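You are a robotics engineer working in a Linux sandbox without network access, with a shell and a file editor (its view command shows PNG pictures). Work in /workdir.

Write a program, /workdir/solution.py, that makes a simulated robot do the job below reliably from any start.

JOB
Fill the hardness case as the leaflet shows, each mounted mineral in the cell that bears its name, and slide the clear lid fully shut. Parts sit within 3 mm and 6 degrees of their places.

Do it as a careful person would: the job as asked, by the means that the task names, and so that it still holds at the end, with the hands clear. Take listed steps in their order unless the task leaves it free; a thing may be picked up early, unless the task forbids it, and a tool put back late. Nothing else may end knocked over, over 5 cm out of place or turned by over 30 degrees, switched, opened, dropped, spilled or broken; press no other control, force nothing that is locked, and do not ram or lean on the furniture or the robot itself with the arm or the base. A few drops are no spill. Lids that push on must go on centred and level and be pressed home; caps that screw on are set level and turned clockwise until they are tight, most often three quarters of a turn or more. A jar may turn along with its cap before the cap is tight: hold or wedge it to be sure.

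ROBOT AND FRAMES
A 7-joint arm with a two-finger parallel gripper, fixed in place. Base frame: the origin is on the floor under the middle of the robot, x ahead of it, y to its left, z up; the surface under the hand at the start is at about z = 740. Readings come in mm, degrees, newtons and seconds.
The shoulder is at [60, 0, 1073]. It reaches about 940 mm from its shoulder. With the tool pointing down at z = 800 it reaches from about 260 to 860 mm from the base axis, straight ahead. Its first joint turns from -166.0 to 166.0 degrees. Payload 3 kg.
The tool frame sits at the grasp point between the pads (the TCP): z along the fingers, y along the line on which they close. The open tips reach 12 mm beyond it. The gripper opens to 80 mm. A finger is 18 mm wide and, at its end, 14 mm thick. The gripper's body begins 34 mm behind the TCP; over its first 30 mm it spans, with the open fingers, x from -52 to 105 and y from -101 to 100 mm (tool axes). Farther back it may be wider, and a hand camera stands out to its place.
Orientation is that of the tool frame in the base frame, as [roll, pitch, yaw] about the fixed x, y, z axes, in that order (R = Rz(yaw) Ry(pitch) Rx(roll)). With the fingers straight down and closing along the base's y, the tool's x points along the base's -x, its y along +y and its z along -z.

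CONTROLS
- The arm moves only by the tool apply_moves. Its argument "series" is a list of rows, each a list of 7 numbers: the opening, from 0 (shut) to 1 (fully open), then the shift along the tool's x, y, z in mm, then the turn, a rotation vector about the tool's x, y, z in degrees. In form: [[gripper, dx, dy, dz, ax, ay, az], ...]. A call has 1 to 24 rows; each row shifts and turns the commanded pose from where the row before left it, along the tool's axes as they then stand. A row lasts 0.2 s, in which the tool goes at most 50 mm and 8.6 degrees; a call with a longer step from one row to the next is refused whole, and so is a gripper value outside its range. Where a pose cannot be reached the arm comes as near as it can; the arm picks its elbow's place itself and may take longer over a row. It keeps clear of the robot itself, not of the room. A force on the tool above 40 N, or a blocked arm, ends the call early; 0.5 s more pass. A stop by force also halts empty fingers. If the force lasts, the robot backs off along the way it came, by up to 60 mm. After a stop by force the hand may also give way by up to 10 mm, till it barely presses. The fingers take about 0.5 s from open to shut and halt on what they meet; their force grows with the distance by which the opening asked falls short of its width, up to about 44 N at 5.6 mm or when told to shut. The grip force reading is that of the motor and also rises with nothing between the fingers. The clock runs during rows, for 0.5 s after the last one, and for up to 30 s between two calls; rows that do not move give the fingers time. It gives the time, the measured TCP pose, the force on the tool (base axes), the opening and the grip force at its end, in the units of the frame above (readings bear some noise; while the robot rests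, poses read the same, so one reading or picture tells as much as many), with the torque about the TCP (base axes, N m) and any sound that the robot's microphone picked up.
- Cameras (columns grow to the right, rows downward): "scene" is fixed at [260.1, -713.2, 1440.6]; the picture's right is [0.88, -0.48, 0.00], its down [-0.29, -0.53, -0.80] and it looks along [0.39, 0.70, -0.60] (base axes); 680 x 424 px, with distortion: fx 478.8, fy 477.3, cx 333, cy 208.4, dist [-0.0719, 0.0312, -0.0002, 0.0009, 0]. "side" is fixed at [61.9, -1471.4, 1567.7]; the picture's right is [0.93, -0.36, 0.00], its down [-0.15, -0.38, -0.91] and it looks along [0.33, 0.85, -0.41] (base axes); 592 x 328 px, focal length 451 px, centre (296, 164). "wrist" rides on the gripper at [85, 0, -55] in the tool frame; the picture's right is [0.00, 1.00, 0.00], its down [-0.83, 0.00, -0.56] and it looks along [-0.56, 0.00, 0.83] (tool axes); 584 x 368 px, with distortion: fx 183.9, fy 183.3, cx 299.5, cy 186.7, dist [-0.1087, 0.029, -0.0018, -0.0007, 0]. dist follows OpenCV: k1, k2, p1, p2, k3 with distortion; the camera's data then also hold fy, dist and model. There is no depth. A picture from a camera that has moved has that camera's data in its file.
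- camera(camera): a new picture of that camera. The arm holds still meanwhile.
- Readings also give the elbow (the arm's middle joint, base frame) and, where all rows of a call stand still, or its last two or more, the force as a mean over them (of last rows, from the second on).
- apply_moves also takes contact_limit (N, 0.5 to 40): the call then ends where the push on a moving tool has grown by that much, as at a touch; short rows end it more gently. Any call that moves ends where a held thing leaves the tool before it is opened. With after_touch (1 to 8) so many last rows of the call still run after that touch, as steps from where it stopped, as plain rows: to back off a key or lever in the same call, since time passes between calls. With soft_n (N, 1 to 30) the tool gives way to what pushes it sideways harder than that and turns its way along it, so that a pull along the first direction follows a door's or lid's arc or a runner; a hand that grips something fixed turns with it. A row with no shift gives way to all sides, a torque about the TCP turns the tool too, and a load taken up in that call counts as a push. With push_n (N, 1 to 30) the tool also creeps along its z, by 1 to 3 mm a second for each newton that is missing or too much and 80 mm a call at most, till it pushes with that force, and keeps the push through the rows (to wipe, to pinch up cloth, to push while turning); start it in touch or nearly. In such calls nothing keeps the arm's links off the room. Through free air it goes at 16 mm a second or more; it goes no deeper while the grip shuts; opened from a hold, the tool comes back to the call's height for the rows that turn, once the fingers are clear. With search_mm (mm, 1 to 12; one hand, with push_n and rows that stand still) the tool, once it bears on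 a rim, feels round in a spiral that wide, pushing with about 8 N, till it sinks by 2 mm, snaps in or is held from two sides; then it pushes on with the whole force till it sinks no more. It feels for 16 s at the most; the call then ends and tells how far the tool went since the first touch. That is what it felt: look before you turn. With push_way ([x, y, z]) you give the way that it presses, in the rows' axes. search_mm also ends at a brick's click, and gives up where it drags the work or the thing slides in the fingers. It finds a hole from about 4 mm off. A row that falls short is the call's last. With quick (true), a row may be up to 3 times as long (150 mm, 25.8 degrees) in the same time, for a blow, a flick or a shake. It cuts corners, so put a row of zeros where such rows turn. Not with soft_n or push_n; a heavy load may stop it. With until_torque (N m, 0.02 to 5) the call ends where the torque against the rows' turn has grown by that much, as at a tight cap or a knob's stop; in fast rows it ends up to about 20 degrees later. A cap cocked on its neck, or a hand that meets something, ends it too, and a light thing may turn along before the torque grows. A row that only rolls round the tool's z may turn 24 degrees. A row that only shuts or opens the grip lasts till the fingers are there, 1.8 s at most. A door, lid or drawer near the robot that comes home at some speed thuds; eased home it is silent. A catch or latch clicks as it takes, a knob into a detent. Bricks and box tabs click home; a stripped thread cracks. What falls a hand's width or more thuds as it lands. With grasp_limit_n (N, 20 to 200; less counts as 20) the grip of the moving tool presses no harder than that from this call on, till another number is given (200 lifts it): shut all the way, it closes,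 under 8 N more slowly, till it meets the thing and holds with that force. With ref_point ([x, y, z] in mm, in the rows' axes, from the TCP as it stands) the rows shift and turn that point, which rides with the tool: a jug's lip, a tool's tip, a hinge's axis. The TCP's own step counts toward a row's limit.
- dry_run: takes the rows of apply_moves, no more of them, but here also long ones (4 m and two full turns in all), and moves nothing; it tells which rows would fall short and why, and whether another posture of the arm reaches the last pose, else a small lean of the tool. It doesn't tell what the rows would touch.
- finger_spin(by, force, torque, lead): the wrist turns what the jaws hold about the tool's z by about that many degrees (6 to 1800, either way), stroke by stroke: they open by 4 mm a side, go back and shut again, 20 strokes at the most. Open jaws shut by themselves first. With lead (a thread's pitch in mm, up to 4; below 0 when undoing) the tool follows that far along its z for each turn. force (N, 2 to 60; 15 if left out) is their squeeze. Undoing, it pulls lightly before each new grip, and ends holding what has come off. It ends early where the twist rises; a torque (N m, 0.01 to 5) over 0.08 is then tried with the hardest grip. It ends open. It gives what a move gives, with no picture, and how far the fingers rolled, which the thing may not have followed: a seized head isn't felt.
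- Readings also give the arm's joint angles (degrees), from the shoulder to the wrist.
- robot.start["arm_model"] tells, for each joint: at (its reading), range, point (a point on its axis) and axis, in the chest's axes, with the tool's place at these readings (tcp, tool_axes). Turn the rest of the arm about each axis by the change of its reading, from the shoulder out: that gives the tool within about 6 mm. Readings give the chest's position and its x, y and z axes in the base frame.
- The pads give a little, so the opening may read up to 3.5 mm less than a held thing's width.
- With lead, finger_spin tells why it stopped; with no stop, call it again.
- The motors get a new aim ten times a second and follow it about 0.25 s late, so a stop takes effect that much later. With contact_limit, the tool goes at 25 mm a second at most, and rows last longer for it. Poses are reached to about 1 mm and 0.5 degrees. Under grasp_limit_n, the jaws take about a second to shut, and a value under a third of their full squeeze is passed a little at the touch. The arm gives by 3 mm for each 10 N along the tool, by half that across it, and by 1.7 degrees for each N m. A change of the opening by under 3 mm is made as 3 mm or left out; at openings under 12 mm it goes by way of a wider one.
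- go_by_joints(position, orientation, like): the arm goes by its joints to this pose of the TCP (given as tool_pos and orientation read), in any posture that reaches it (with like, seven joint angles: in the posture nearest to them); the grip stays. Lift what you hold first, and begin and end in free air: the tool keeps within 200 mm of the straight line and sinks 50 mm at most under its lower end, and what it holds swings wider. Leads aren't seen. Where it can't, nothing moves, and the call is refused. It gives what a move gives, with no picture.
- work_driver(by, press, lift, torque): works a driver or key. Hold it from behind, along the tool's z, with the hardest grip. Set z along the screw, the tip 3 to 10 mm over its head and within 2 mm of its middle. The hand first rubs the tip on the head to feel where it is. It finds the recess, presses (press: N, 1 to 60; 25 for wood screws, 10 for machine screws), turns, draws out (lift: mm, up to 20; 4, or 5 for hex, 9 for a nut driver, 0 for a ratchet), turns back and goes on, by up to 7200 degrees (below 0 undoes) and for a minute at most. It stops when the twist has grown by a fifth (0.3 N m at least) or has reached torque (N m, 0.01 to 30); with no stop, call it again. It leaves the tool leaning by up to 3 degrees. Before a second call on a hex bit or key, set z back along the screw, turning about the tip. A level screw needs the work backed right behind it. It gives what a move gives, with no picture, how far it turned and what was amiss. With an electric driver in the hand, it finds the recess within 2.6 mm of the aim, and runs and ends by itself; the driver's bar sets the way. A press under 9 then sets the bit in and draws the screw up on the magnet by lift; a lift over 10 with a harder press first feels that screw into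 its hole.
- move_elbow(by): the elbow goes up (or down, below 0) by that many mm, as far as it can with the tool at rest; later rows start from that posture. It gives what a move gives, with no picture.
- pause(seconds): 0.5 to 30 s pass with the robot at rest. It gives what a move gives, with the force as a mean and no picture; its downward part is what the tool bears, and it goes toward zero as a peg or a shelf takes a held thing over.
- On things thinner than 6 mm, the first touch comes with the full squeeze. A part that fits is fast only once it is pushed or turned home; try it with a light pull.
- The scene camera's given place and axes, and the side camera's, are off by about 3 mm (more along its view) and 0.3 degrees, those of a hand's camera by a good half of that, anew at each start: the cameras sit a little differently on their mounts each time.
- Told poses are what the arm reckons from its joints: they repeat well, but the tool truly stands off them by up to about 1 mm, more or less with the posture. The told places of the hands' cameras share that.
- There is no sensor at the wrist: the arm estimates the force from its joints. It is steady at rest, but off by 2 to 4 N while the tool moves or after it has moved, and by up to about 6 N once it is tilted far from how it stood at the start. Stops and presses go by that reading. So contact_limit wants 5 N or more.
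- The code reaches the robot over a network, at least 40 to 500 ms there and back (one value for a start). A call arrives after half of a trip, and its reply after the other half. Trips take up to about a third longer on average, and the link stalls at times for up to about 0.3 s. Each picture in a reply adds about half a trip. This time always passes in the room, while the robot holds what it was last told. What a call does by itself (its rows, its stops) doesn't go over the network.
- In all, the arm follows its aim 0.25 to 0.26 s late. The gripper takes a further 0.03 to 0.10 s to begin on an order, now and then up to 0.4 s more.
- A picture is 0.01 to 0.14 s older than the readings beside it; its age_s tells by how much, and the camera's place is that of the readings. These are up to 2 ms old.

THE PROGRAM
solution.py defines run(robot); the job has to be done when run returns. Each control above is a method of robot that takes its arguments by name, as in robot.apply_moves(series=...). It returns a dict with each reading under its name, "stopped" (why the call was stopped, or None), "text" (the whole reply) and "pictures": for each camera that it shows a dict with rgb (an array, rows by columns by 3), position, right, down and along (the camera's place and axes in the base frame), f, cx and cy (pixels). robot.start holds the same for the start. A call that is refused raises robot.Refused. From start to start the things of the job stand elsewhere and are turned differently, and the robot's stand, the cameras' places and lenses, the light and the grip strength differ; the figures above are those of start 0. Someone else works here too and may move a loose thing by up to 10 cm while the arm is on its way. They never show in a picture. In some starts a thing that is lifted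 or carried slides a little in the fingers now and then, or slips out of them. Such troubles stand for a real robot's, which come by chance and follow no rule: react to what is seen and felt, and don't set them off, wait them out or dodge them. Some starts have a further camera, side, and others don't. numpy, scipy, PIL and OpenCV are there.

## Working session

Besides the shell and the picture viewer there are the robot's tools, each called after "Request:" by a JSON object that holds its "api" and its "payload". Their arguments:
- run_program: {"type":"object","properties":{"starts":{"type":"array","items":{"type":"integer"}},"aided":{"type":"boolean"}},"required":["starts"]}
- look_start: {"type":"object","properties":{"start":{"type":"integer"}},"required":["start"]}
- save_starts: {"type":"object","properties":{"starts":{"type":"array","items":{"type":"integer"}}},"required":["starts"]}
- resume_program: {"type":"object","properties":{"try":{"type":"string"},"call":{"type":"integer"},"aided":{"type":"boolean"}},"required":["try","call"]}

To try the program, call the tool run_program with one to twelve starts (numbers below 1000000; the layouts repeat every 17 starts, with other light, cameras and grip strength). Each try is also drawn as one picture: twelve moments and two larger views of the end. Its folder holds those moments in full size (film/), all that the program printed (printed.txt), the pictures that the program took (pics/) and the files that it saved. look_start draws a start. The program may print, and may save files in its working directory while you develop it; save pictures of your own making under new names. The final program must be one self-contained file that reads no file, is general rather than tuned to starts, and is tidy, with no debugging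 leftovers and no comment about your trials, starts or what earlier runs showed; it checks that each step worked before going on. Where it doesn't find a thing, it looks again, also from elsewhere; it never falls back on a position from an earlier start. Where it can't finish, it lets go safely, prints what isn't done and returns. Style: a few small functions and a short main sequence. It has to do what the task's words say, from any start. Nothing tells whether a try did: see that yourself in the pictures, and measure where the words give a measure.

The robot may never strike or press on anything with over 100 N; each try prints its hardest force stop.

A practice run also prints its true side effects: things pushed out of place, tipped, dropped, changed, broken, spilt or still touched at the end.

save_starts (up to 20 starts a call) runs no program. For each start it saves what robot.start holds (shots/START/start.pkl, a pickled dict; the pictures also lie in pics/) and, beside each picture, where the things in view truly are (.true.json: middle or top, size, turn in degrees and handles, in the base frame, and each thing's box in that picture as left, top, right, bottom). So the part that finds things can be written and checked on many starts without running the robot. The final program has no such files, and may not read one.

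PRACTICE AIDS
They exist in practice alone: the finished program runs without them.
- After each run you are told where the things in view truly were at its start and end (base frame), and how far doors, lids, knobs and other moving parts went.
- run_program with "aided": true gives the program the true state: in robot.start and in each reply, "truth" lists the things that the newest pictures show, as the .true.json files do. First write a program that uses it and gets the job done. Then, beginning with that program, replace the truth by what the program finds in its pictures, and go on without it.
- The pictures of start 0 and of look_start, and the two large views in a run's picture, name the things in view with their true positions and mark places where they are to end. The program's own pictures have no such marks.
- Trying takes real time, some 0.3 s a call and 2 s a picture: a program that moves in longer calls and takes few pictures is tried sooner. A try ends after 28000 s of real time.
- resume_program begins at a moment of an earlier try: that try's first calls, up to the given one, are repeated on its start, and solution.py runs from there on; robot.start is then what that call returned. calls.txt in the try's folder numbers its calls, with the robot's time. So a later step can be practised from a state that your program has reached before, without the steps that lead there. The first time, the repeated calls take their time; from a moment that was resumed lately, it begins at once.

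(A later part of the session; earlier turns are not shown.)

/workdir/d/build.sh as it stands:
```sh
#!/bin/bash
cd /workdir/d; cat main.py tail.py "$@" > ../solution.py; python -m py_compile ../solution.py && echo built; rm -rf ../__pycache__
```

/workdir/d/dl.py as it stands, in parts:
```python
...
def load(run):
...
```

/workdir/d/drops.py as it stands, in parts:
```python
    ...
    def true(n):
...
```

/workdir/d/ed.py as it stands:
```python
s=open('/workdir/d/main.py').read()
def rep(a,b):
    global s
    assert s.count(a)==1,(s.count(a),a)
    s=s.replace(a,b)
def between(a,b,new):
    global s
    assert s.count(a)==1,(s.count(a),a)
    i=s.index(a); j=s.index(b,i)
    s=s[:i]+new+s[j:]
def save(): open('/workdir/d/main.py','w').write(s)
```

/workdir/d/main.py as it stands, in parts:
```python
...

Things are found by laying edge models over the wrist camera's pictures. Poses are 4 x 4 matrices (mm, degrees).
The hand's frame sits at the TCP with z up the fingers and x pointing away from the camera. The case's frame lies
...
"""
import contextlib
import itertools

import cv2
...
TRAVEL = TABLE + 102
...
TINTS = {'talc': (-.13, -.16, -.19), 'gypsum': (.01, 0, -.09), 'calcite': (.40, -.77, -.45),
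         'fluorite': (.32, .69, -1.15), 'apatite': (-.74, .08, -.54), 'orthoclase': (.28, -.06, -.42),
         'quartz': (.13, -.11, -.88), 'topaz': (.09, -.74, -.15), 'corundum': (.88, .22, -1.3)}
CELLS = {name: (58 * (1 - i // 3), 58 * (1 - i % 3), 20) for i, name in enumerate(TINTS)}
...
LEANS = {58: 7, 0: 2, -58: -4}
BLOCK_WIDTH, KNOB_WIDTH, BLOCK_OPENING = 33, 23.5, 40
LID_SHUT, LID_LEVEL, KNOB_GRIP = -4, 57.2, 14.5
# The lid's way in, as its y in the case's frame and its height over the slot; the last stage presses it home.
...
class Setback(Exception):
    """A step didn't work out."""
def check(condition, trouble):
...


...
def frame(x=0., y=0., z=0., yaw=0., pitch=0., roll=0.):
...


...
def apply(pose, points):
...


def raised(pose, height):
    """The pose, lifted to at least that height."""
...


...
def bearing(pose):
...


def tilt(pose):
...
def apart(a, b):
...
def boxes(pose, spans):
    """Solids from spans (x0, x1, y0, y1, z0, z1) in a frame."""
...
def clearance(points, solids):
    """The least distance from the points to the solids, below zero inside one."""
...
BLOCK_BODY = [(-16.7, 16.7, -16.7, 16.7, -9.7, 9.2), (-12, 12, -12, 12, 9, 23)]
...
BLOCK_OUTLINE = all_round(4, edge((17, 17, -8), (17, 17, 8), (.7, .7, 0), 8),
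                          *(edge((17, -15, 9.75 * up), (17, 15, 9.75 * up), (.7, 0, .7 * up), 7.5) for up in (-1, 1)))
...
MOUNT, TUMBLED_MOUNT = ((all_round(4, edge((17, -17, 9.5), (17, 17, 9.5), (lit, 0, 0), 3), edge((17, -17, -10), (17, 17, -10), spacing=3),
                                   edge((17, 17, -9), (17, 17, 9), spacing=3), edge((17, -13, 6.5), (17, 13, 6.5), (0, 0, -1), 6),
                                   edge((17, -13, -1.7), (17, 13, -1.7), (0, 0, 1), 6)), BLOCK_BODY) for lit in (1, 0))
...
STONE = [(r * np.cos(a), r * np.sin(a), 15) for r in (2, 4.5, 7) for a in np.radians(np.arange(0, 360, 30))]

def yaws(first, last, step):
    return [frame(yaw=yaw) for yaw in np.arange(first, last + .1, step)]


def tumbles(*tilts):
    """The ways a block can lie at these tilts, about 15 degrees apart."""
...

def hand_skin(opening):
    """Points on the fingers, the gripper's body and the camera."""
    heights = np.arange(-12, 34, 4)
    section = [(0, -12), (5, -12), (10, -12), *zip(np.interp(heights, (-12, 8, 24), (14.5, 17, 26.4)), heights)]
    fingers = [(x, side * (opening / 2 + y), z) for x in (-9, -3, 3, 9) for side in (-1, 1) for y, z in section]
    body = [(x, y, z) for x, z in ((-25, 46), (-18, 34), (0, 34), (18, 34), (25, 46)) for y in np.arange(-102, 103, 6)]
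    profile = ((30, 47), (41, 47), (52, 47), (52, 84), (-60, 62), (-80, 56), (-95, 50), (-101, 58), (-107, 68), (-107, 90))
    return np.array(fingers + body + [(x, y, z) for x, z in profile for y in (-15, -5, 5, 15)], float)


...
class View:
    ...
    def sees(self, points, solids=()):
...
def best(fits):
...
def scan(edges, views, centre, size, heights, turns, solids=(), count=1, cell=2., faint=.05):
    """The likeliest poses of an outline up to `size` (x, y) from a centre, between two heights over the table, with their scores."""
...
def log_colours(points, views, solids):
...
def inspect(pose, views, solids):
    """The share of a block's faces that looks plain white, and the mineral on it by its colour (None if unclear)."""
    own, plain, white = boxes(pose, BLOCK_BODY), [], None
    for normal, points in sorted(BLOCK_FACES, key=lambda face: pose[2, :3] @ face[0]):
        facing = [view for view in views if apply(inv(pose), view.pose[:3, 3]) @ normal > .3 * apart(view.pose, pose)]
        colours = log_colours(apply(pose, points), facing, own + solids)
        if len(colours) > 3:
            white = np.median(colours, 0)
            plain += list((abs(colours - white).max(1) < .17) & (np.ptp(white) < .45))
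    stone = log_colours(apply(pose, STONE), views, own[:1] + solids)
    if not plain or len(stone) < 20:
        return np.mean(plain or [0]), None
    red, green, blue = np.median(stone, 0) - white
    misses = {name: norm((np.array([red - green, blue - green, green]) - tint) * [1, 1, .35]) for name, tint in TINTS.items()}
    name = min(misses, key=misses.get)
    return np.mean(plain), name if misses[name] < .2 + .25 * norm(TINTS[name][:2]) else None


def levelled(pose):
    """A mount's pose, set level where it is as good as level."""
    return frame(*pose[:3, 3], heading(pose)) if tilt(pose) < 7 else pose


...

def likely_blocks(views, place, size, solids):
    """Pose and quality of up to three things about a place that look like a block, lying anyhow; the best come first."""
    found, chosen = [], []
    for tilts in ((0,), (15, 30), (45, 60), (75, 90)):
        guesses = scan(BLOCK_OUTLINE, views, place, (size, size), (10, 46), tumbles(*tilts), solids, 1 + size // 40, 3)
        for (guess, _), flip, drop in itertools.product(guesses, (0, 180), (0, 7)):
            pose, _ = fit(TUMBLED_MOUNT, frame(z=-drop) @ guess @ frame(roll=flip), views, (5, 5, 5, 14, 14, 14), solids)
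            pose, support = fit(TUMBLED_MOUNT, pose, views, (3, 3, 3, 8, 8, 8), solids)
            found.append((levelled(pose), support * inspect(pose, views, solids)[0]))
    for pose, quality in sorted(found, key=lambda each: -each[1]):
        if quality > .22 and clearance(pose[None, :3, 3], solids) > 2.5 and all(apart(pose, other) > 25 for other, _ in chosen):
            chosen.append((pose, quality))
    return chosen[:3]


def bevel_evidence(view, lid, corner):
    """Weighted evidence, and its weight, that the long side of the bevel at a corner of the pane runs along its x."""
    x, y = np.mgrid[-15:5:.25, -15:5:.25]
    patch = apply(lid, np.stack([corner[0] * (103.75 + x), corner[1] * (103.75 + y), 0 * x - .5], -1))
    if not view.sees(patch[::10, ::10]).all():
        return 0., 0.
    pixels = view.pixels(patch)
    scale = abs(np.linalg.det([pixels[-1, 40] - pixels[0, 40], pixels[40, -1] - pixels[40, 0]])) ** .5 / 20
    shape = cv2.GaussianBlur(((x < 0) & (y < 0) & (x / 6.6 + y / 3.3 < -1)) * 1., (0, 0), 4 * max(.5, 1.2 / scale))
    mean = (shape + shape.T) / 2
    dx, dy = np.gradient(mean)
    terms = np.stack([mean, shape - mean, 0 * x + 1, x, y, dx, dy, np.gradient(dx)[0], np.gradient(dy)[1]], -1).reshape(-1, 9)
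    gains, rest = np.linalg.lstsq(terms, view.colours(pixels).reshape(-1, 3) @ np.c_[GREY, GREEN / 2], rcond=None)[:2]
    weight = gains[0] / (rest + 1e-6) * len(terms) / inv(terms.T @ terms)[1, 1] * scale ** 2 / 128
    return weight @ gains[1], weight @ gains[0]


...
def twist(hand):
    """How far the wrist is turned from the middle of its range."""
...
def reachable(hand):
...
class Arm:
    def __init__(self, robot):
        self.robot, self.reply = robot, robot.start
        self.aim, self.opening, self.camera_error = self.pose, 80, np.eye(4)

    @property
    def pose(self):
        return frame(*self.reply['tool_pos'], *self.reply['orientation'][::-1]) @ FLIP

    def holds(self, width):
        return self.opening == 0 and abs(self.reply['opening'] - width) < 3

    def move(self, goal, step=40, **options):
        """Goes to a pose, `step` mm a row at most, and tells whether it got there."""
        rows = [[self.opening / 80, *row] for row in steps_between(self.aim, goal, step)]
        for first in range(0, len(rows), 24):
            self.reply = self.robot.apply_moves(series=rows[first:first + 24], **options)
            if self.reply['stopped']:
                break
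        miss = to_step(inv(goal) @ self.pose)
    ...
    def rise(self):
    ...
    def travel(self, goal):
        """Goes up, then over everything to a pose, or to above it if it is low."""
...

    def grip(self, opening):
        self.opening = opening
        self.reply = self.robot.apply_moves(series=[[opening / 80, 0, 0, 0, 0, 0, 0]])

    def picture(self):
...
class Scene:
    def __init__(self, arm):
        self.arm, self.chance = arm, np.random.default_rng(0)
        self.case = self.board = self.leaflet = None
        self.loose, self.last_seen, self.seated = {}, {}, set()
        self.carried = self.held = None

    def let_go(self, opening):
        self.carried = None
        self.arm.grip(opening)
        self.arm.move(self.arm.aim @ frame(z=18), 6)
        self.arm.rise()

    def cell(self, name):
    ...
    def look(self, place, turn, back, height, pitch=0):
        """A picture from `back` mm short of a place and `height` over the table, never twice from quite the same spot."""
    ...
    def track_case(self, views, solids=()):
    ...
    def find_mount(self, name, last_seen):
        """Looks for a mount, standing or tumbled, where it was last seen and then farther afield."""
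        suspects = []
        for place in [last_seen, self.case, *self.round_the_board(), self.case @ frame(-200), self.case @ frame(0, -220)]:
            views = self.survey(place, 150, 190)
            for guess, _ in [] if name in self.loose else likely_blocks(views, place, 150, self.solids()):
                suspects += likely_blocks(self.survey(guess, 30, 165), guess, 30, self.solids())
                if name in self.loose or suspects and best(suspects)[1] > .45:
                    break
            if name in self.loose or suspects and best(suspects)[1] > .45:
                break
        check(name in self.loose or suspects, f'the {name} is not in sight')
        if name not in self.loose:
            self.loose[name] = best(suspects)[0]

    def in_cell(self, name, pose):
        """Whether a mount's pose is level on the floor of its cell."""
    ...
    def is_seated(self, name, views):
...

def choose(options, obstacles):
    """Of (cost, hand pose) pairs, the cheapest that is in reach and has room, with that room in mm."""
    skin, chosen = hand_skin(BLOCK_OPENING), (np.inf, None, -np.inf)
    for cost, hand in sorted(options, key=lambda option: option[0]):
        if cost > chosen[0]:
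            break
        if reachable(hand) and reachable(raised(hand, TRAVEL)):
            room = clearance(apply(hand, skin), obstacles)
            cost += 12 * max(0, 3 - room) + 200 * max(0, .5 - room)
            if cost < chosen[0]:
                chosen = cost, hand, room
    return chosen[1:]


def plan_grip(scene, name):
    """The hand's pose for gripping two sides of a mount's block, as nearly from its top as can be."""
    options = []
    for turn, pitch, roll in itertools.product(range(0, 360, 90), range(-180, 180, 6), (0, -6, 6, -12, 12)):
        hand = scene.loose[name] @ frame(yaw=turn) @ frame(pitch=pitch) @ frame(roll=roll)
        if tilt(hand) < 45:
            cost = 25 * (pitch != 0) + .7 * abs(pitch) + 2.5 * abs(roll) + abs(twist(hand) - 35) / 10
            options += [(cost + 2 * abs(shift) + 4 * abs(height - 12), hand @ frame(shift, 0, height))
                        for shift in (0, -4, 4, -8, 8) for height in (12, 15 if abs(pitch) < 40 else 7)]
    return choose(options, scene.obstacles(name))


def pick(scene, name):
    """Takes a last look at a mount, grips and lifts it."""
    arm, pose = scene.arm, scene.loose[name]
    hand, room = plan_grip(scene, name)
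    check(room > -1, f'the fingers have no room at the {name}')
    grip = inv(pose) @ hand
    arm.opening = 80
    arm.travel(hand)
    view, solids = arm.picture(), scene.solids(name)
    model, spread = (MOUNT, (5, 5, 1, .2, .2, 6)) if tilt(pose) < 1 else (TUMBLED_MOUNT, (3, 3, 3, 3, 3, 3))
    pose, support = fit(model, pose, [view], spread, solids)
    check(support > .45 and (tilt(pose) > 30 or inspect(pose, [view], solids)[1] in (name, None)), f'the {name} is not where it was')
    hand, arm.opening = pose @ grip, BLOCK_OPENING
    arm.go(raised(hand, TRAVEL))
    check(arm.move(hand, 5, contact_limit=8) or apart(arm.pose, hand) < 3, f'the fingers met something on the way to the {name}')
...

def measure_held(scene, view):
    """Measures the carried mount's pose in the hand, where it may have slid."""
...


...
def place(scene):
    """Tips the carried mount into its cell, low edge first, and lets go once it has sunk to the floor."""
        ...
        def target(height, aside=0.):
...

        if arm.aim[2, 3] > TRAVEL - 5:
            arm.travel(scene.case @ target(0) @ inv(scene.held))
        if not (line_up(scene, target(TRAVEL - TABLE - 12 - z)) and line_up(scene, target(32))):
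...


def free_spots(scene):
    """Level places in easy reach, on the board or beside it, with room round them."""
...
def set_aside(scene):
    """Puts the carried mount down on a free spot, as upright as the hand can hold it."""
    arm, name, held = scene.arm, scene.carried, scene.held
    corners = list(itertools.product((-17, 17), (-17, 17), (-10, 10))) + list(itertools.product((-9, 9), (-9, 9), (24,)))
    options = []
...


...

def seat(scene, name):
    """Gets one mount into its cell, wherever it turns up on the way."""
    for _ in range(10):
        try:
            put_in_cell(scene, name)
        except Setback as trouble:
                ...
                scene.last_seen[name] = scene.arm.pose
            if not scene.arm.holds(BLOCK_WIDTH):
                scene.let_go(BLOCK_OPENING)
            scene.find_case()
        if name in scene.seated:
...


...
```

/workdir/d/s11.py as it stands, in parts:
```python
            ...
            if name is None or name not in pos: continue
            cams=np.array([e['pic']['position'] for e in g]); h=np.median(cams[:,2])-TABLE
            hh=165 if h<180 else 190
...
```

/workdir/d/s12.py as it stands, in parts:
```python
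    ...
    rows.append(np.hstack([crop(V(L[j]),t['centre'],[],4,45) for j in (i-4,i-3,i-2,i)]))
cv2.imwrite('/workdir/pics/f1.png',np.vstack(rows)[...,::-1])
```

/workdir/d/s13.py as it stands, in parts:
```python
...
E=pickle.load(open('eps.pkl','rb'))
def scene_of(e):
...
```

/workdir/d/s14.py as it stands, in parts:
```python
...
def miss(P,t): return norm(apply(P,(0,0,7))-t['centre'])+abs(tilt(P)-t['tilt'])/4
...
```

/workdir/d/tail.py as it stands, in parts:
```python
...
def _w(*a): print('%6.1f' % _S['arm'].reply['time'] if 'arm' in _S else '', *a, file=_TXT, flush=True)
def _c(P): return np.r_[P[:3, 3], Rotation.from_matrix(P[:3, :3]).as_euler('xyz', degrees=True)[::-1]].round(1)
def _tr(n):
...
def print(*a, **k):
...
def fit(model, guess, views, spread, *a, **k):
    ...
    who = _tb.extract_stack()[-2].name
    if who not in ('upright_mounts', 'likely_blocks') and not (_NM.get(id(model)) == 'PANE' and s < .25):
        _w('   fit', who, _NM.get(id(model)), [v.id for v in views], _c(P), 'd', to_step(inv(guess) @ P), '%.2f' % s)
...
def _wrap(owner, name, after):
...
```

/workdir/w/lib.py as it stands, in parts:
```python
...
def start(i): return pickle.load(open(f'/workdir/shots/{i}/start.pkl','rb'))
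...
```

```bash
cd /workdir/d; cat > e1.py <<'E'
from ed import *
import ed
rep("import contextlib\nimport itertools","import contextlib\nimport functools\nimport itertools")
# shapes
rep('''def yaws(first''','''def mount_skin():
    """Points on a mount's block and on the dome of its mineral, and the normals there."""
    sides = [(apply(turn, (17, y, z)), turn[:3, 0])
             for turn in yaws(0, 270, 90) for y in np.linspace(-17, 17, 13) for z in np.linspace(-10, 10, 8)]
    ends = [((x, y, 10 * up), (0, 0, up)) for up in (-1, 1) for x, y in itertools.product(np.linspace(-17, 17, 13), repeat=2)]
    dome = [(apply(turn, (12.5 * np.cos(a), 0, 12 + 12.5 * np.sin(a))), apply(turn, (np.cos(a), 0, np.sin(a))))
            for turn in yaws(0, 345, 15) for a in np.radians(range(0, 90, 15))]
    return map(np.array, zip(*sides, *ends, *dome))


def yaws(first''')
rep("def hand_skin(opening):","@functools.cache\ndef hand_skin(opening):")
between("    stone = log_colours(apply(pose, STONE)","def levelled",'''    stones = [log_colours(apply(pose, STONE), [view], own[:1] + solids) for view in views]
    if not plain or sum(map(len, stones)) < 20:
        return np.mean(plain or [0]), None
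    red, green, blue = np.median(np.vstack(stones), 0) - white
    misses = {name: norm((np.array([red - green, blue - green, green]) - tint) * [1, 1, .35]) for name, tint in TINTS.items()}
    name = min(misses, key=misses.get)
    blank_underside = name == 'gypsum' and max(stones, key=len)[:, 1].std() < .025
    return np.mean(plain), name if misses[name] < .2 + .25 * norm(TINTS[name][:2]) and not blank_underside else None


''')
between("def likely_blocks","def bevel_evidence",'''def fit_tumbled(guess, views, solids):
    """The pose of a block near a guess, and how much it looks like one."""
    pose, _ = fit(TUMBLED_MOUNT, guess, views, (5, 5, 5, 14, 14, 14), solids)
    pose, support = fit(TUMBLED_MOUNT, pose, views, (3, 3, 3, 8, 8, 8), solids)
    shown = sum(view.sees(apply(pose, TUMBLED_MOUNT[0][:, 0]), solids + boxes(pose, BLOCK_BODY)).sum() for view in views)
    return levelled(pose), support * inspect(pose, views, solids)[0] ** .3 * shown / (shown + 40)


def likely_blocks(views, place, size, solids):
    """Pose and quality of up to three things about a place that look like a block, lying anyhow; the best come first."""
    guesses, chosen = [place], []
    for tilts in np.array_split(range(0, 91, 15), 4 if size > 50 else 7):
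        guesses += [guess for guess, _ in scan(BLOCK_OUTLINE, views, place, (size, size), (10, 55), tumbles(*tilts), solids, 1 + size // 40, 3)]
    found = [fit_tumbled(frame(z=-drop) @ guess @ frame(roll=flip), views, solids) for guess in guesses for flip in (0, 180) for drop in (0, 7)]
    for pose, quality in sorted(found, key=lambda each: -each[1]):
        if quality > .33 and clearance(pose[None, :3, 3], solids) > 2.5 and all(apart(pose, other) > 25 for other, _ in chosen):
            chosen.append((pose, quality))
    return chosen[:3]


''')
ed.s=ed.s.replace("best(suspects)[1] > .45","best(suspects)[1] > .48")
# arm
rep('''    def holds(self, width):
        return self.opening == 0 and abs(self.reply['opening'] - width) < 3
''','''    @property
    def loaded(self):
        return self.opening == 0 and self.reply['opening'] > 6

    def holds(self, width):
        return self.loaded and abs(self.reply['opening'] - width) < 3
''')
rep('''    def grip(self, opening):''','''    def reach(self, goal):
        """Comes down to a pose, at last along the fingers, stopping at a touch, and tells whether it got there."""
        before = goal @ frame(z=APPROACH)
        self.travel(before)
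        return self.move(before, 5, contact_limit=8) and self.move(goal, 5, contact_limit=8) or apart(self.pose, goal) < 3

    def draw_back(self):
        self.move(self.aim @ frame(z=18), 6)
        self.rise()

    def grip(self, opening):''')
rep('''        self.arm.grip(opening)
        self.arm.move(self.arm.aim @ frame(z=18), 6)
        self.arm.rise()
''','''        self.arm.grip(min(opening, 80))
        self.arm.draw_back()
''')
rep("BLOCK_WIDTH, KNOB_WIDTH, BLOCK_OPENING = 33, 23.5, 40\n","BLOCK_WIDTH, KNOB_WIDTH, BLOCK_OPENING, APPROACH = 33, 23.5, 40, 28\n")
rep("        self.carried = self.held = None\n","        self.carried = self.held = None\n        self.snags = 0\n")
between("def choose(options","def measure_held",'''def choose(options, obstacles):
    """Of (cost, hand pose, opening) triples, the cheapest that is in reach and has room: pose, opening and room in mm."""
    chosen = np.inf, None, None, -np.inf
    for cost, hand, opening in sorted(options, key=lambda option: option[0]):
        if cost > chosen[0]:
            break
        before, skin = hand @ frame(z=APPROACH), hand_skin(round(opening))
        if reachable(hand) and reachable(raised(hand, TRAVEL)) and reachable(raised(before, TRAVEL)):
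            room = clearance(np.vstack([apply(hand, skin), apply(before, skin)]), obstacles)
            cost += 12 * max(0, 3 - room) + 200 * max(0, .5 - room)
            if cost < chosen[0]:
                chosen = cost, hand, opening, room
    return chosen[1:]


def side_grips(pose):
    """Grips on two sides of a mount's block, the cheapest from straight over its top."""
    for turn, pitch, roll in itertools.product(range(0, 360, 90), range(-180, 180, 6), (0, -6, 6, -12, 12)):
        hand = pose @ frame(yaw=turn) @ frame(pitch=pitch) @ frame(roll=roll)
        if tilt(hand) < 45:
            cost = 25 * (pitch != 0) + .7 * abs(pitch) + 2.5 * abs(roll) + abs(twist(hand) - 35) / 10
            for shift, height in itertools.product((0, -4, 4, -8, 8), (12, 15 if abs(pitch) < 40 else 7)):
                yield cost + 2 * abs(shift) + 4 * abs(height - 12), hand @ frame(shift, 0, height), BLOCK_OPENING


def pinches(pose):
    """Grips on whatever sticks up of a mount, where both pads meet it fairly squarely."""
    points, normals = mount_skin()
    for yaw, pitch, roll in itertools.product(range(0, 360, 10), (0, -15, 15, -30, 30), (0, -12, 12, -24, 24)):
        hand = frame(*pose[:3, 3], yaw, pitch, roll)
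        x, y, z = apply(inv(hand) @ pose, points).T
        facing, cost = normals @ pose[:3, :3].T @ hand[:3, 1], 170 + tilt(hand) / 3 + abs(twist(hand) - 35) / 10
        for shift, depth in itertools.product((0, -5, 5, -10, 10), (18, 14, 10, 7)):
            tips = z[abs(x - shift) < 9].max() - depth
            part = (abs(x - shift) < 10) & (z > tips)
            low, high = y[part].min(), y[part].max()
            square = min(-facing[part & (y < low + 1.5)].min(), facing[part & (y > high - 1.5)].max())
            if square > .87:
                yield cost + 400 * (1 - square) + 2 * abs(shift) - 4 * depth, hand @ frame(shift, (low + high) / 2, tips + 12), high - low + 6


def plan_grip(scene, name):
    """A grip on a mount and its room; after a snag, chance has a say, so that another grip gets its turn."""
    options = []
    for grips in (side_grips, pinches):
        options += [(cost + 30 * scene.snags * scene.chance.random(), *grip) for cost, *grip in grips(scene.loose[name])]
        hand, opening, room = choose(options, scene.obstacles(name))
        if room > 1.5 and not scene.snags:
            break
    return hand, opening, room


def drag_clear(scene, name):
    """Presses the shut fingers on a mount that they can't get round, and drags it toward open space."""
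    arm, pose = scene.arm, scene.loose.pop(name)
    top, obstacles, options = apply(pose, next(mount_skin()))[:, 2].max(), scene.obstacles(), []
    for way in yaws(0, 345, 15):
        spot = frame(*pose[:2, 3], top - 8) @ way
        cost = 10 * scene.chance.random() - min(30, clearance(apply(spot, [(x, 0, 0) for x in (20, 30, 40)]), obstacles))
        options += [(cost - back, spot @ frame(-back, 0, 12, turn), 0) for back in (13, 9, 5, 2) for turn in range(0, 360, 45)]
    hand, arm.opening, _ = choose(options, obstacles)
    arm.reach(frame(z=-12) @ hand)
    way = pose[:2, 3] - hand[:2, 3]
    arm.move(frame(*30 * way / norm(way)) @ arm.pose, 3, push_n=5)
    arm.aim = arm.pose
    arm.draw_back()
    arm.opening = 80


def pick(scene, name, hand, opening):
    """Takes a last look at a mount, grips and lifts it, and tells whether it can go into its cell as it hangs."""
    arm, pose = scene.arm, scene.loose[name]
    grip, arm.opening = inv(pose) @ hand, 80
    arm.travel(hand)
    view, solids = arm.picture(), scene.solids(name)
    model, spread = (MOUNT, (5, 5, 1, .2, .2, 6)) if tilt(pose) < 1 else (TUMBLED_MOUNT, (3, 3, 3, 3, 3, 3))
    pose, support = fit(model, pose, [view], spread, solids)
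    tumbled = tilt(pose) > 30
    check(support > .45 and (tumbled or inspect(pose, [view], solids)[1] in (name, None)), f'the {name} is not where it was')
    arm.opening = opening
    check(arm.reach(pose @ grip), f'the fingers met something on the way to the {name}')
    held = max((inv(arm.pose) @ pose @ turn for turn in yaws(0, 270, 90)), key=lambda held: held[1, 1])
    arm.grip(0)
    check(arm.loaded, f'the fingers missed the {name}')
    by_sides = arm.holds(BLOCK_WIDTH) and held[1, 1] > .85
    if by_sides:
        held = frame(held[0, 3], 0, held[2, 3], pitch=np.degrees(np.arctan2(held[0, 2], held[2, 2])))
    del scene.loose[name]
    scene.carried, scene.held = name, held
    arm.rise()
    return by_sides and not tumbled and tilt(held) < 4 and opening == BLOCK_OPENING


def carry(scene, hand):
    """Carries the mount to above a pose by way of the case's front, so that it passes over no filled cell."""
    here, there = (inv(scene.case) @ pose for pose in (scene.arm.pose, hand))
    if abs(here[1, 3]) > 110:
        for y in (175 * np.sign(here[1, 3]), there[1, 3])[here[0, 3] < -130:]:
            scene.arm.travel(scene.case @ frame(-160 - there[0, 3], y - there[1, 3]) @ there)
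    scene.arm.travel(hand)


''')
rep("            arm.travel(scene.case @ target(0) @ inv(scene.held))","            carry(scene, scene.case @ target(0) @ inv(scene.held))")
between("    corners = list(itertools.product((-17, 17), (-17, 17), (-10, 10)))","def seat(scene",'''    opening, points, options = arm.reply['opening'] + 12, next(mount_skin()), []
    for cost, spot in sorted(free_spots(scene), key=lambda option: option[0])[:12]:
        for turn, pitch in itertools.product(range(-90, 181, 30), range(-44, 45, 4)):
            hand = frame(yaw=bearing(spot) + turn, pitch=pitch)
            mount = hand @ held
            hand[:3, 3] = spot[:3, 3] - (*mount[:2, 3], apply(mount, points)[:, 2].min())
            options.append((cost + 2 * tilt(mount) + abs(pitch) / 2 + abs(turn) / 15, hand, opening))
    hand, _, room = choose(options, scene.obstacles())
    check(room > -1, f'there is no room to put the {name} down')
    arm.travel(hand)
    if arm.move(frame(z=20) @ hand, 5, contact_limit=6):
        arm.move(frame(z=-3) @ hand, 2, contact_limit=6)
    scene.let_go(opening)
    return hand @ held


def fetch(scene, name):
    """Gets a mount into the hand and tells whether it hangs square; one that allows no grip is dragged clear instead."""
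    hand, opening, room = plan_grip(scene, name)
    scene.snags += 1
    if room < -1 or scene.snags > 3:
        drag_clear(scene, name)
        square = False
    else:
        square = pick(scene, name, hand, opening)
    scene.snags = 0
    return square


def put_in_cell(scene, name):
    """One try at seating a mount; one that can only be gripped aslant is set down more upright for the next try."""
    if scene.carried:
        scene.last_seen[name] = set_aside(scene)
    if name not in scene.loose:
        scene.find_mount(name, scene.last_seen.get(name, scene.board))
    scene.last_seen[name] = scene.loose[name]
    if scene.in_cell(name, scene.loose[name]):
        del scene.loose[name]
    elif fetch(scene, name):
        place(scene)
    else:
        return
    scene.last_seen[name] = scene.cell(name)
    views = [scene.look(scene.cell(name), turn, 70, 160) for turn in (0, 70)]
    check(scene.track_case(views) and scene.is_seated(name, views), f'the {name} is not seen to sit in its cell')
    scene.seated.add(name)


''')
rep('''    for _ in range(10):
        try:
            put_in_cell''','''    for _ in range(16):
        try:
            put_in_cell''')
rep('''            if not scene.arm.holds(BLOCK_WIDTH):
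                scene.let_go(BLOCK_OPENING)
''','''            if not scene.arm.loaded:
                scene.arm.draw_back()
                scene.carried, scene.arm.opening = None, 80
''')
save()
E
python e1.py && python - <<'E'
import json,glob
xs=[]
for f in glob.glob('/workdir/shots/*/pics/*scene*.true.json'):
    T={t['name']:t for t in json.load(open(f))['things']}
    xs.append(T['hardness case']['centre'][:2]+[T['hardness case']['yaw']])
print(sorted(xs))
E
grep -n "plan_grip\|'pick'" tail.py
```

```text
[[559.0, -80.0, -84.0], [562.0, 19.0, -95.0], [614.0, 6.0, -89.0], [629.0, 17.0, -90.0], [646.0, -135.0, -92.0], [648.0, -80.0, -92.0], [655.0, -39.0, -95.0], [660.0, -29.0, -92.0], [661.0, 15.0, -86.0], [667.0, -37.0, -91.0], [669.0, 14.0, -87.0], [673.0, -87.0, -88.0], [680.0, -22.0, -91.0], [694.0, -78.0, -86.0], [700.0, -37.0, -83.0], [710.0, 19.0, -94.0], [751.0, -28.0, -88.0]]
55:_wrap(_G, 'plan_grip', lambda r, s, n: (n, r[0] is not None and (_c(r[0]), _c(inv(s.loose[n]) @ r[0])), round(r[1], 1), _tr(n)))
56:_wrap(_G, 'pick', lambda r, s, n: (n, _c(s.held), _c(s.arm.pose), _tr(n)))
```

```bash
cd /workdir; python - <<'E'
import json,glob,cv2,numpy as np,pickle
ims=[]
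for s in range(17):
    f=glob.glob(f'/workdir/shots/{s}/pics/*scene*.true.json')[0]
    T={t['name']:t for t in json.load(open(f))['things']}
    c=T['hardness case']['centre']
    p=pickle.load(open(f'/workdir/shots/{s}/start.pkl','rb'))['pictures']['scene']
    # top-down rectification at table height
    x,y=np.mgrid[1000:150:-2.5,600:-600:-2.5]
    P=np.stack([x,y,0*x+740],-1)-p['position']; R=np.c_[p['right'],p['down'],p['along']]; L=P@R
    uv,_=cv2.projectPoints(L.reshape(-1,3),np.zeros(3),np.zeros(3),np.array([[p['f'],0,p['cx']],[0,p.get('fy',p['f']),p['cy']],[0,0,1]]),np.array(p['dist'],float))
    im=cv2.remap(p['rgb'],uv.reshape(*x.shape,2).astype(np.float32),None,cv2.INTER_LINEAR)
    for xx in (300,400): cv2.line(im,(0,int((1000-xx)/2.5)),(479,int((1000-xx)/2.5)),(255,255,0),1)
    cv2.line(im,(0,int((1000-c[0]+160)/2.5)),(479,int((1000-c[0]+160)/2.5)),(255,0,0),1)
    cv2.putText(im,f'{s} x={c[0]}',(5,20),0,.6,(255,255,255),2)
    ims.append((c[0],im))
ims.sort(key=lambda a:a[0]); ims=[i for _,i in ims]; ims=ims[:7]+ims[-2:]
cv2.imwrite('pics/f1.png',np.vstack([np.hstack(ims[i:i+3]) for i in (0,3,6)])[...,::-1])
E
```

```text
(no output)
```

View /workdir/pics/f1.png

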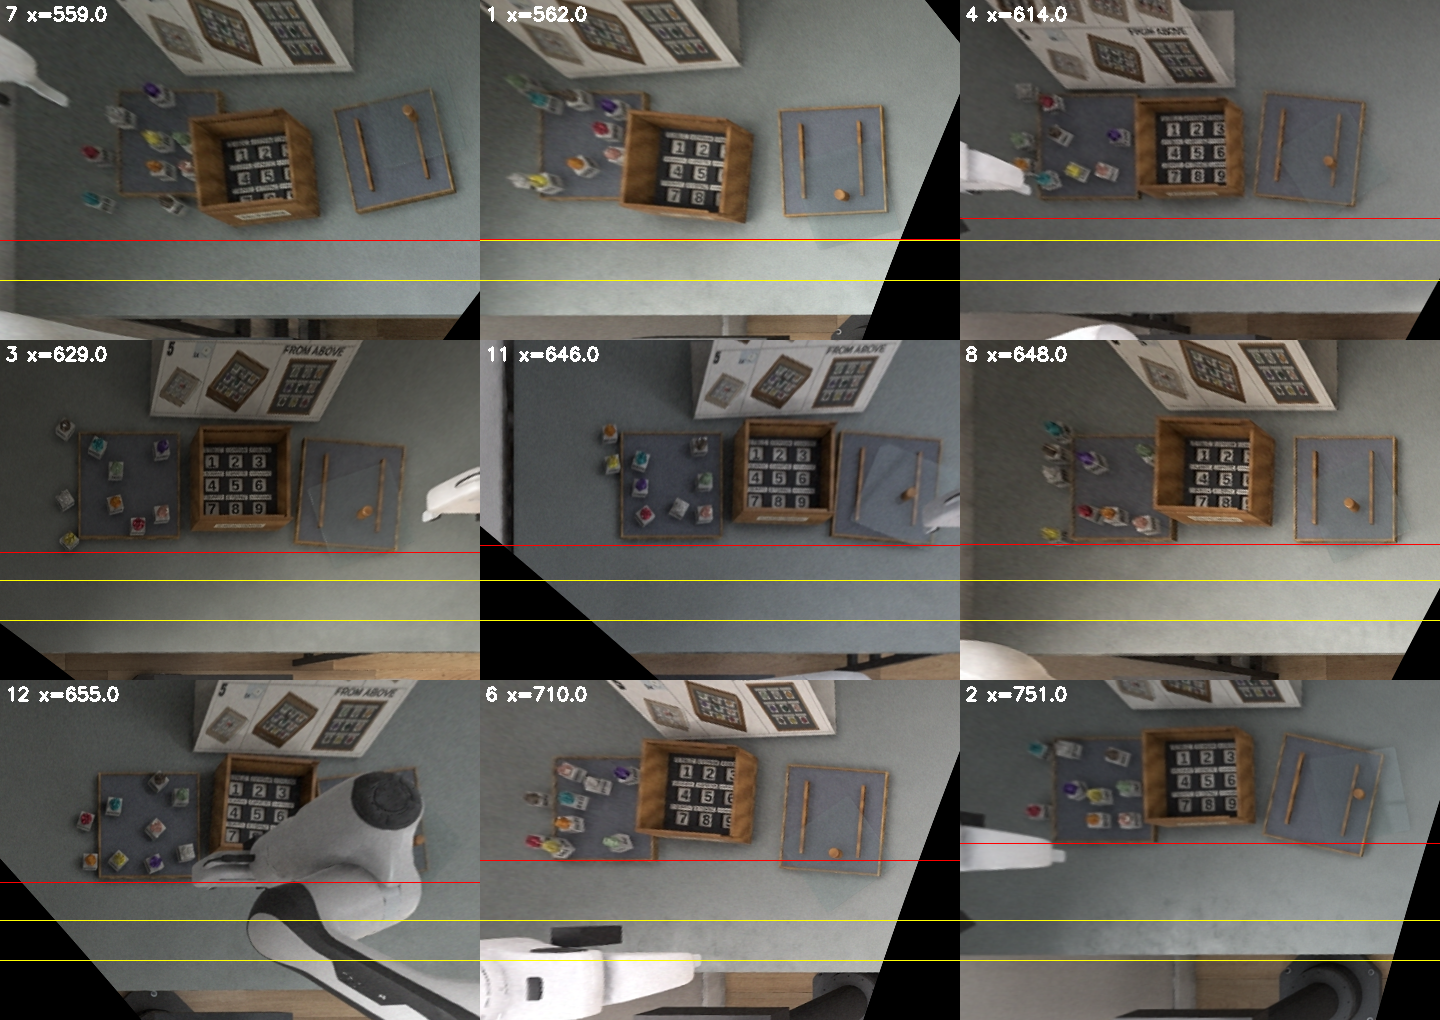

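```bash
cd /workdir/d; cat > e2.py <<'E'
from ed import *
between("def plan_grip","def drag_clear",'''def plan_grip(scene, name):
    """A grip on a mount and its room; after two snags, chance has a say, so that another grip gets its turn."""
    options, doubt = [], 40 * max(0, scene.snags - 1)
    for grips in (side_grips, pinches):
        options += [(cost + doubt * scene.chance.random(), *grip) for cost, *grip in grips(scene.loose[name])]
        hand, opening, room = choose(options, scene.obstacles(name))
        if room > 1.5 and not doubt:
            break
    return hand, opening, room


''')
rep("scene.snags > 3","scene.snags > 4")
save()
E
python e2.py
python - <<'E'
s=open('/workdir/d/tail.py').read()
s=s.replace("round(r[1], 1), _tr(n)))","'open %.0f room %.1f' % (r[1] or 0, r[2]), 'case', _c(inv(s.case) @ s.loose[n]), _tr(n)))")
s=s.replace("_wrap(_G, 'pick', lambda r, s, n: (n, _c(s.held)","_wrap(_G, 'drag_clear', lambda r, s, n: (n, _c(s.arm.pose)))\n_wrap(_G, 'pick', lambda r, s, n, *a: (n, r, s.arm.reply['opening'], _c(s.held)")
s=s.replace("('upright_mounts', 'likely_blocks')","('upright_mounts', 'fit_tumbled', '<genexpr>')")
open('/workdir/d/tail.py','w').write(s)
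E
cat > inject2.py <<'E'

_rng = np.random.default_rng(); _done = set(); _place = place
def place(scene):
    arm, name = scene.arm, scene.carried
    if name not in _done:
        _done.add(name)
        if _rng.random() < .45: p = _rng.uniform(62, 80, 2) * _rng.choice([-1, 1], 2)
        else: p = np.array([_rng.uniform(max(-80, CELLS[name][0] - 10), 80), _rng.uniform(-80, 80)])
        arm.travel(scene.case @ frame(*p, 0, _rng.uniform(-30, 30)))
        arm.grip(48); arm.robot.pause(seconds=1)
        arm.picture()
        t = _T['mounted ' + name]
        _w('INJECT', name, p, apply(inv(scene.case), t['centre']), t['tilt'])
        raise Setback('injected')
    _place(scene)
E
cat > s17.py <<'E'
from s14 import *
import time
for k in (49,50,77,79,81,84,91,93,161,162,33,34,121,66,193,201,140):
    e=E[k]; s=scene_of(e); s.chance=np.random.default_rng(0); vs=[V(x) for x in e['views']]; t=e['T']['mounted '+e['name']]
    t0=time.time(); c=likely_blocks(vs,e['place'],150 if e['height']==190 else 30,s.solids()); t1=time.time()
    P=c[0][0]; s.loose[e['name']]=P; h,o,room=plan_grip(s,e['name'])
    print(k,e['name'],[round(q,2) for _,q in c],'miss %.0f'%miss(P,t),C(inv(s.case)@P),'| hand',C(inv(s.case)@h),'rel',C(inv(P)@h),'open %.0f room %.1f'%(o,room),'%.0f %.0fs'%(t1-t0,time.time()-t1),flush=True)
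E
OMP_NUM_THREADS=1 python s17.py
```

```text
49 apatite [np.float64(0.55), np.float64(0.35)] miss 2 [26.7 82.4 34.4  3.2 70.   0.9] | hand [ 29.4  83.7  49.9  95.3 -15.  -12. ] rel [-13.7   1.2   7.9 104.8  -2.3 -81.9] open 42 room 0.6 8 7s
50 apatite [np.float64(0.58)] miss 1 [27.2 82.3 34.7 92.2 -0.6 69.2] | hand [ 29.3  83.7  52.6  95.3 -30.  -12. ] rel [  1.5  16.    8.4  28.6  -7.5 -82.3] open 44 room 1.9 2 6s
77 apatite [np.float64(0.64)] miss 2 [27.8 54.2 44.3 23.3 44.8 53.5] | hand [ 24.9  50.4  55.3 -24.3  -5.7  23. ] rel [-10.7   2.5   4.8   0.  -66.  -12. ] open 40 room 2.6 2 1s
79 apatite [np.float64(0.62)] miss 2 [26.1 57.6 45.7 55.2 27.2 78.5] | hand [ 25.2  63.1  59.  -43.5  16.4 -16.5] rel [ -2.5  14.2  -1.1 -90.  -60.   12. ] open 40 room 1.8 3 1s
81 apatite [np.float64(0.61)] miss 2 [23.7 53.9 41.1 60.5 44.5 53.6] | hand [ 21.3  45.1  54.4   7.9 -15.   24. ] rel [-15.6   1.3   3.8   5.8 -76.2 -17.6] open 43 room 2.5 3 3s
84 apatite [np.float64(0.6)] miss 2 [24.  50.2 39.8 49.4 57.  45.2] | hand [24.4 46.5 51.8 16.1 16.1 17.7] rel [-11.5   1.3   5.    0.  -48.   -6. ] open 40 room 1.5 3 0s
91 calcite [np.float64(0.53), np.float64(0.39), np.float64(0.36)] miss 3 [  79.2   85.    43.3 -136.5   65.7  -49.6] | hand [83.1 87.6 57.6 91.8 30.  12. ] rel [ -14.9   -0.7    1.7   32.    75.1 -153.4] open 43 room -1.5 8 10s
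93 calcite [np.float64(0.53)] miss 3 [  79.2   84.9   43.4 -133.4   65.5  -46.5] | hand [83.1 82.4 58.8 91.8 30.  12. ] rel [ -14.5   -0.9    7.2   32.9   76.1 -151.8] open 43 room -1.5 3 10s
161 corundum [np.float64(0.48), np.float64(0.33)] miss 2 [-76.3  81.8  46.8 -50.5  46.4  46. ] | hand [-73.8  67.   71.3  43.5 -30.   24. ] rel [ -8.8  13.7  23.7 116.3  24.3  -5.7] open 28 room 1.3 8 9s
162 corundum [np.float64(0.48)] miss 2 [-76.1  82.1  46.8 -50.8  45.5  45.7] | hand [-72.3  69.9  71.4  23.5 -15.   24. ] rel [ -9.2  15.1  21.4  90.1  24.1 -23.5] open 33 room 0.3 3 9s
33 fluorite [np.float64(0.39), np.float64(0.36), np.float64(0.35)] miss 34 [ 66.5 139.9   2.9  -3.    7.   88.1] | hand [ 68.2 139.8  27.1  85.3   0.    0. ] rel [ -1.3  24.2   0.9  52.1  87.3 -44.9] open 41 room 4.0 8 4s
34 fluorite [np.float64(0.53)] miss 1 [ 69.7 130.6  17.8 -94.9  38.3  -0.2] | hand [ 69.8 131.3  29.8  85.2   3.7   0.1] rel [ -8.    0.    8.9 180.   42.    0. ] open 40 room 5.1 3 0s
121 talc [np.float64(0.55)] miss 1 [ 25.9 127.6  19.2  97.3  66.7  -0.7] | hand [ 24.7 135.6  28.   97.7  42.7  -0.4] rel [ -4.9   0.   11.    0.  -24.   -0. ] open 40 room 8.3 3 0s
66 gypsum [np.float64(0.59)] miss 2 [ 61.5 129.8  20.4 -79.   44.7  10. ] | hand [ 59.9 131.6  32.1  92.8   8.8  -7.2] rel [ -9.7   0.    7.1 180.   54.    0. ] open 40 room 3.8 3 0s
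193 fluorite [np.float64(0.5), np.float64(0.35), np.float64(0.35)] miss 0 [ 3.8 77.5 25.4 -3.7  0.   0. ] | hand [ 3.8 77.5 37.4 86.3  0.   0. ] rel [ 0. -0. 12. 90.  0.  0.] open 40 room 1.9 8 0s
201 corundum [np.float64(0.54)] miss 1 [-75.2 -25.9  31.7 146.   88.9  19.3] | hand [-73.1 -20.2  45.3  16.5  15.    0. ] rel [-13.5  -5.    3.6 -74.8  19.8  94.4] open 43 room 6.1 3 4s
140 corundum [np.float64(0.59)] miss 1 [-58.3 -61.2  28.2 -85.6  79.3   1.3] | hand [-57.  -63.9  39.8  93.1 -13.3   5.7] rel [-10.9   1.3   4.9 180.   66.    6. ] open 40 room 2.1 3 0s
```

```bash
cd /workdir/d; ./build.sh inject2.py
```

```text
built
```

Request:
{"api": "run_program", "payload": {"starts": [7,2], "aided": true}}

```text
start 7: the program crashed; ended at 182 s after 104 calls; force stops 0; side effects: hard talc is still touched; picture: runs/016_start7/film.png
truly, at the start (base frame, mm): hardness case middle [559.0, -80.0, 771.0], turned -84.0 degrees; mounted talc middle [631.0, 94.0, 768.0], turned 37.0 degrees; mounted gypsum middle [696.0, 266.0, 766.0], turned -179.0 degrees; mounted calcite middle [566.0, 166.0, 765.0], turned -88.0 degrees; mounted fluorite middle [749.0, 170.0, 766.0], turned -83.0 degrees; mounted apatite middle [494.0, 333.0, 758.0], turned 71.0 degrees; mounted orthoclase middle [566.0, 90.0, 766.0], turned -84.0 degrees; mounted quartz middle [487.0, 151.0, 757.0], turned -128.0 degrees; mounted topaz middle [637.0, 171.0, 768.0], turned -173.0 degrees; mounted corundum middle [608.0, 337.0, 757.0], turned 94.0 degrees; sliding lid middle [695.0, -448.0, 769.0], turned -165.0 degrees; mineral board middle [644.0, 167.0, 746.0], turned -90.0 degrees
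truly, at the end (base frame, mm): hardness case middle [559.0, -80.0, 771.0], turned -84.0 degrees; mounted talc middle [696.0, 98.0, 838.0], turned -16.0 degrees; mounted gypsum middle [696.0, 266.0, 766.0], turned -179.0 degrees; mounted calcite middle [566.0, 166.0, 765.0], turned -88.0 degrees; mounted fluorite middle [749.0, 170.0, 766.0], turned -83.0 degrees; mounted apatite middle [494.0, 333.0, 758.0], turned 71.0 degrees; mounted orthoclase middle [566.0, 90.0, 766.0], turned -84.0 degrees; mounted quartz middle [487.0, 151.0, 757.0], turned -128.0 degrees; mounted topaz middle [637.0, 171.0, 768.0], turned -173.0 degrees; mounted corundum middle [608.0, 337.0, 757.0], turned 94.0 degrees; sliding lid middle [695.0, -448.0, 769.0], turned -165.0 degrees; mineral board middle [644.0, 167.0, 746.0], turned -90.0 degrees; hardness case leaflet middle [919.0, -72.0, 873.0], turned -89.0 degrees
Trying again: the talc is not where it was
Trying again: injected
Traceback (most recent call last):
  File "solution.py", line 1158, in run
    try: _run(_Robot(robot))
         ~~~~^^^^^^^^^^^^^^^
  File "solution.py", line 1079, in run
    fill_case(scene)
    ~~~~~~~~~^^^^^^^
  File "solution.py", line 914, in fill_case
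    seat(scene, name)
    ~~~~^^^^^^^^^^^^^
  File "solution.py", line 894, in seat
    put_in_cell(scene, name)
    ~~~~~~~~~~~^^^^^^^^^^^^^
  File "solution.py", line 881, in put_in_cell
    place(scene)
    ~~~~~^^^^^^^
  File "solution.py", line 1175, in place
    _place(scene)
    ~~~~~~^^^^^^^
  File "solution.py", line 812, in place
    carry(scene, scene.case @ target(0) @ inv(scene.held))
    ~~~~~^^^^^^^^^^^^^^^^^^^^^^^^^^^^^^^^^^^^^^^^^^^^^^^^^
  File "solution.py", line 774, in carry
    for y in (175 * np.sign(here[1, 3]), there[1, 3])[here[0, 3] < -130:]:
             ~~~~~~~~~~~~~~~~~~~~~~~~~~~~~~~~~~~~~~~~^^^^^^^^^^^^^^^^^^^^
TypeError: slice indices must be integers or None or have an __index__ method

start 2: the program crashed; ended at 238 s after 116 calls; force stops 0; side effects: hard talc is still touched; picture: runs/016_start2/film.png
truly, at the start (base frame, mm): hardness case middle [751.0, -28.0, 771.0], turned -88.0 degrees; mounted talc middle [730.0, 154.0, 768.0], turned -86.0 degrees; mounted gypsum middle [825.0, 304.0, 766.0], turned -97.0 degrees; mounted calcite middle [652.0, 230.0, 765.0], turned -88.0 degrees; mounted fluorite middle [726.0, 284.0, 766.0], turned -63.0 degrees; mounted apatite middle [828.0, 380.0, 758.0], turned -122.0 degrees; mounted orthoclase middle [652.0, 154.0, 766.0], turned -84.0 degrees; mounted quartz middle [808.0, 184.0, 766.0], turned -108.0 degrees; mounted topaz middle [710.0, 226.0, 768.0], turned 6.0 degrees; mounted corundum middle [675.0, 385.0, 757.0], turned 93.0 degrees; sliding lid middle [713.0, -408.0, 767.0], turned 10.0 degrees
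truly, at the end (base frame, mm): hardness case middle [751.0, -29.0, 771.0], turned -88.0 degrees; mounted talc middle [549.0, 137.0, 838.0], turned -165.0 degrees; mounted gypsum middle [825.0, 304.0, 766.0], turned -97.0 degrees; mounted calcite middle [652.0, 230.0, 765.0], turned -88.0 degrees; mounted fluorite middle [726.0, 284.0, 766.0], turned -63.0 degrees; mounted apatite middle [828.0, 380.0, 758.0], turned -122.0 degrees; mounted orthoclase middle [652.0, 154.0, 766.0], turned -84.0 degrees; mounted quartz middle [808.0, 184.0, 766.0], turned -108.0 degrees; mounted topaz middle [710.0, 226.0, 768.0], turned 6.0 degrees; mounted corundum middle [675.0, 385.0, 757.0], turned 93.0 degrees; sliding lid middle [713.0, -408.0, 767.0], turned 10.0 degrees; mineral board middle [730.0, 230.0, 746.0], turned -90.0 degrees
Trying again: stopped in row 10: the held thing left the tool; the commanded pose is now the measured one
Traceback (most recent call last):
  File "solution.py", line 1158, in run
    try: _run(_Robot(robot))
         ~~~~^^^^^^^^^^^^^^^
  File "solution.py", line 1079, in run
    fill_case(scene)
    ~~~~~~~~~^^^^^^^
  File "solution.py", line 914, in fill_case
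    seat(scene, name)
    ~~~~^^^^^^^^^^^^^
  File "solution.py", line 894, in seat
    put_in_cell(scene, name)
    ~~~~~~~~~~~^^^^^^^^^^^^^
  File "solution.py", line 881, in put_in_cell
    place(scene)
    ~~~~~^^^^^^^
  File "solution.py", line 1175, in place
    _place(scene)
    ~~~~~~^^^^^^^
  File "solution.py", line 812, in place
    carry(scene, scene.case @ target(0) @ inv(scene.held))
    ~~~~~^^^^^^^^^^^^^^^^^^^^^^^^^^^^^^^^^^^^^^^^^^^^^^^^^
  File "solution.py", line 774, in carry
    for y in (175 * np.sign(here[1, 3]), there[1, 3])[here[0, 3] < -130:]:
             ~~~~~~~~~~~~~~~~~~~~~~~~~~~~~~~~~~~~~~~~^^^^^^^^^^^^^^^^^^^^
TypeError: slice indices must be integers or None or have an __index__ method
```

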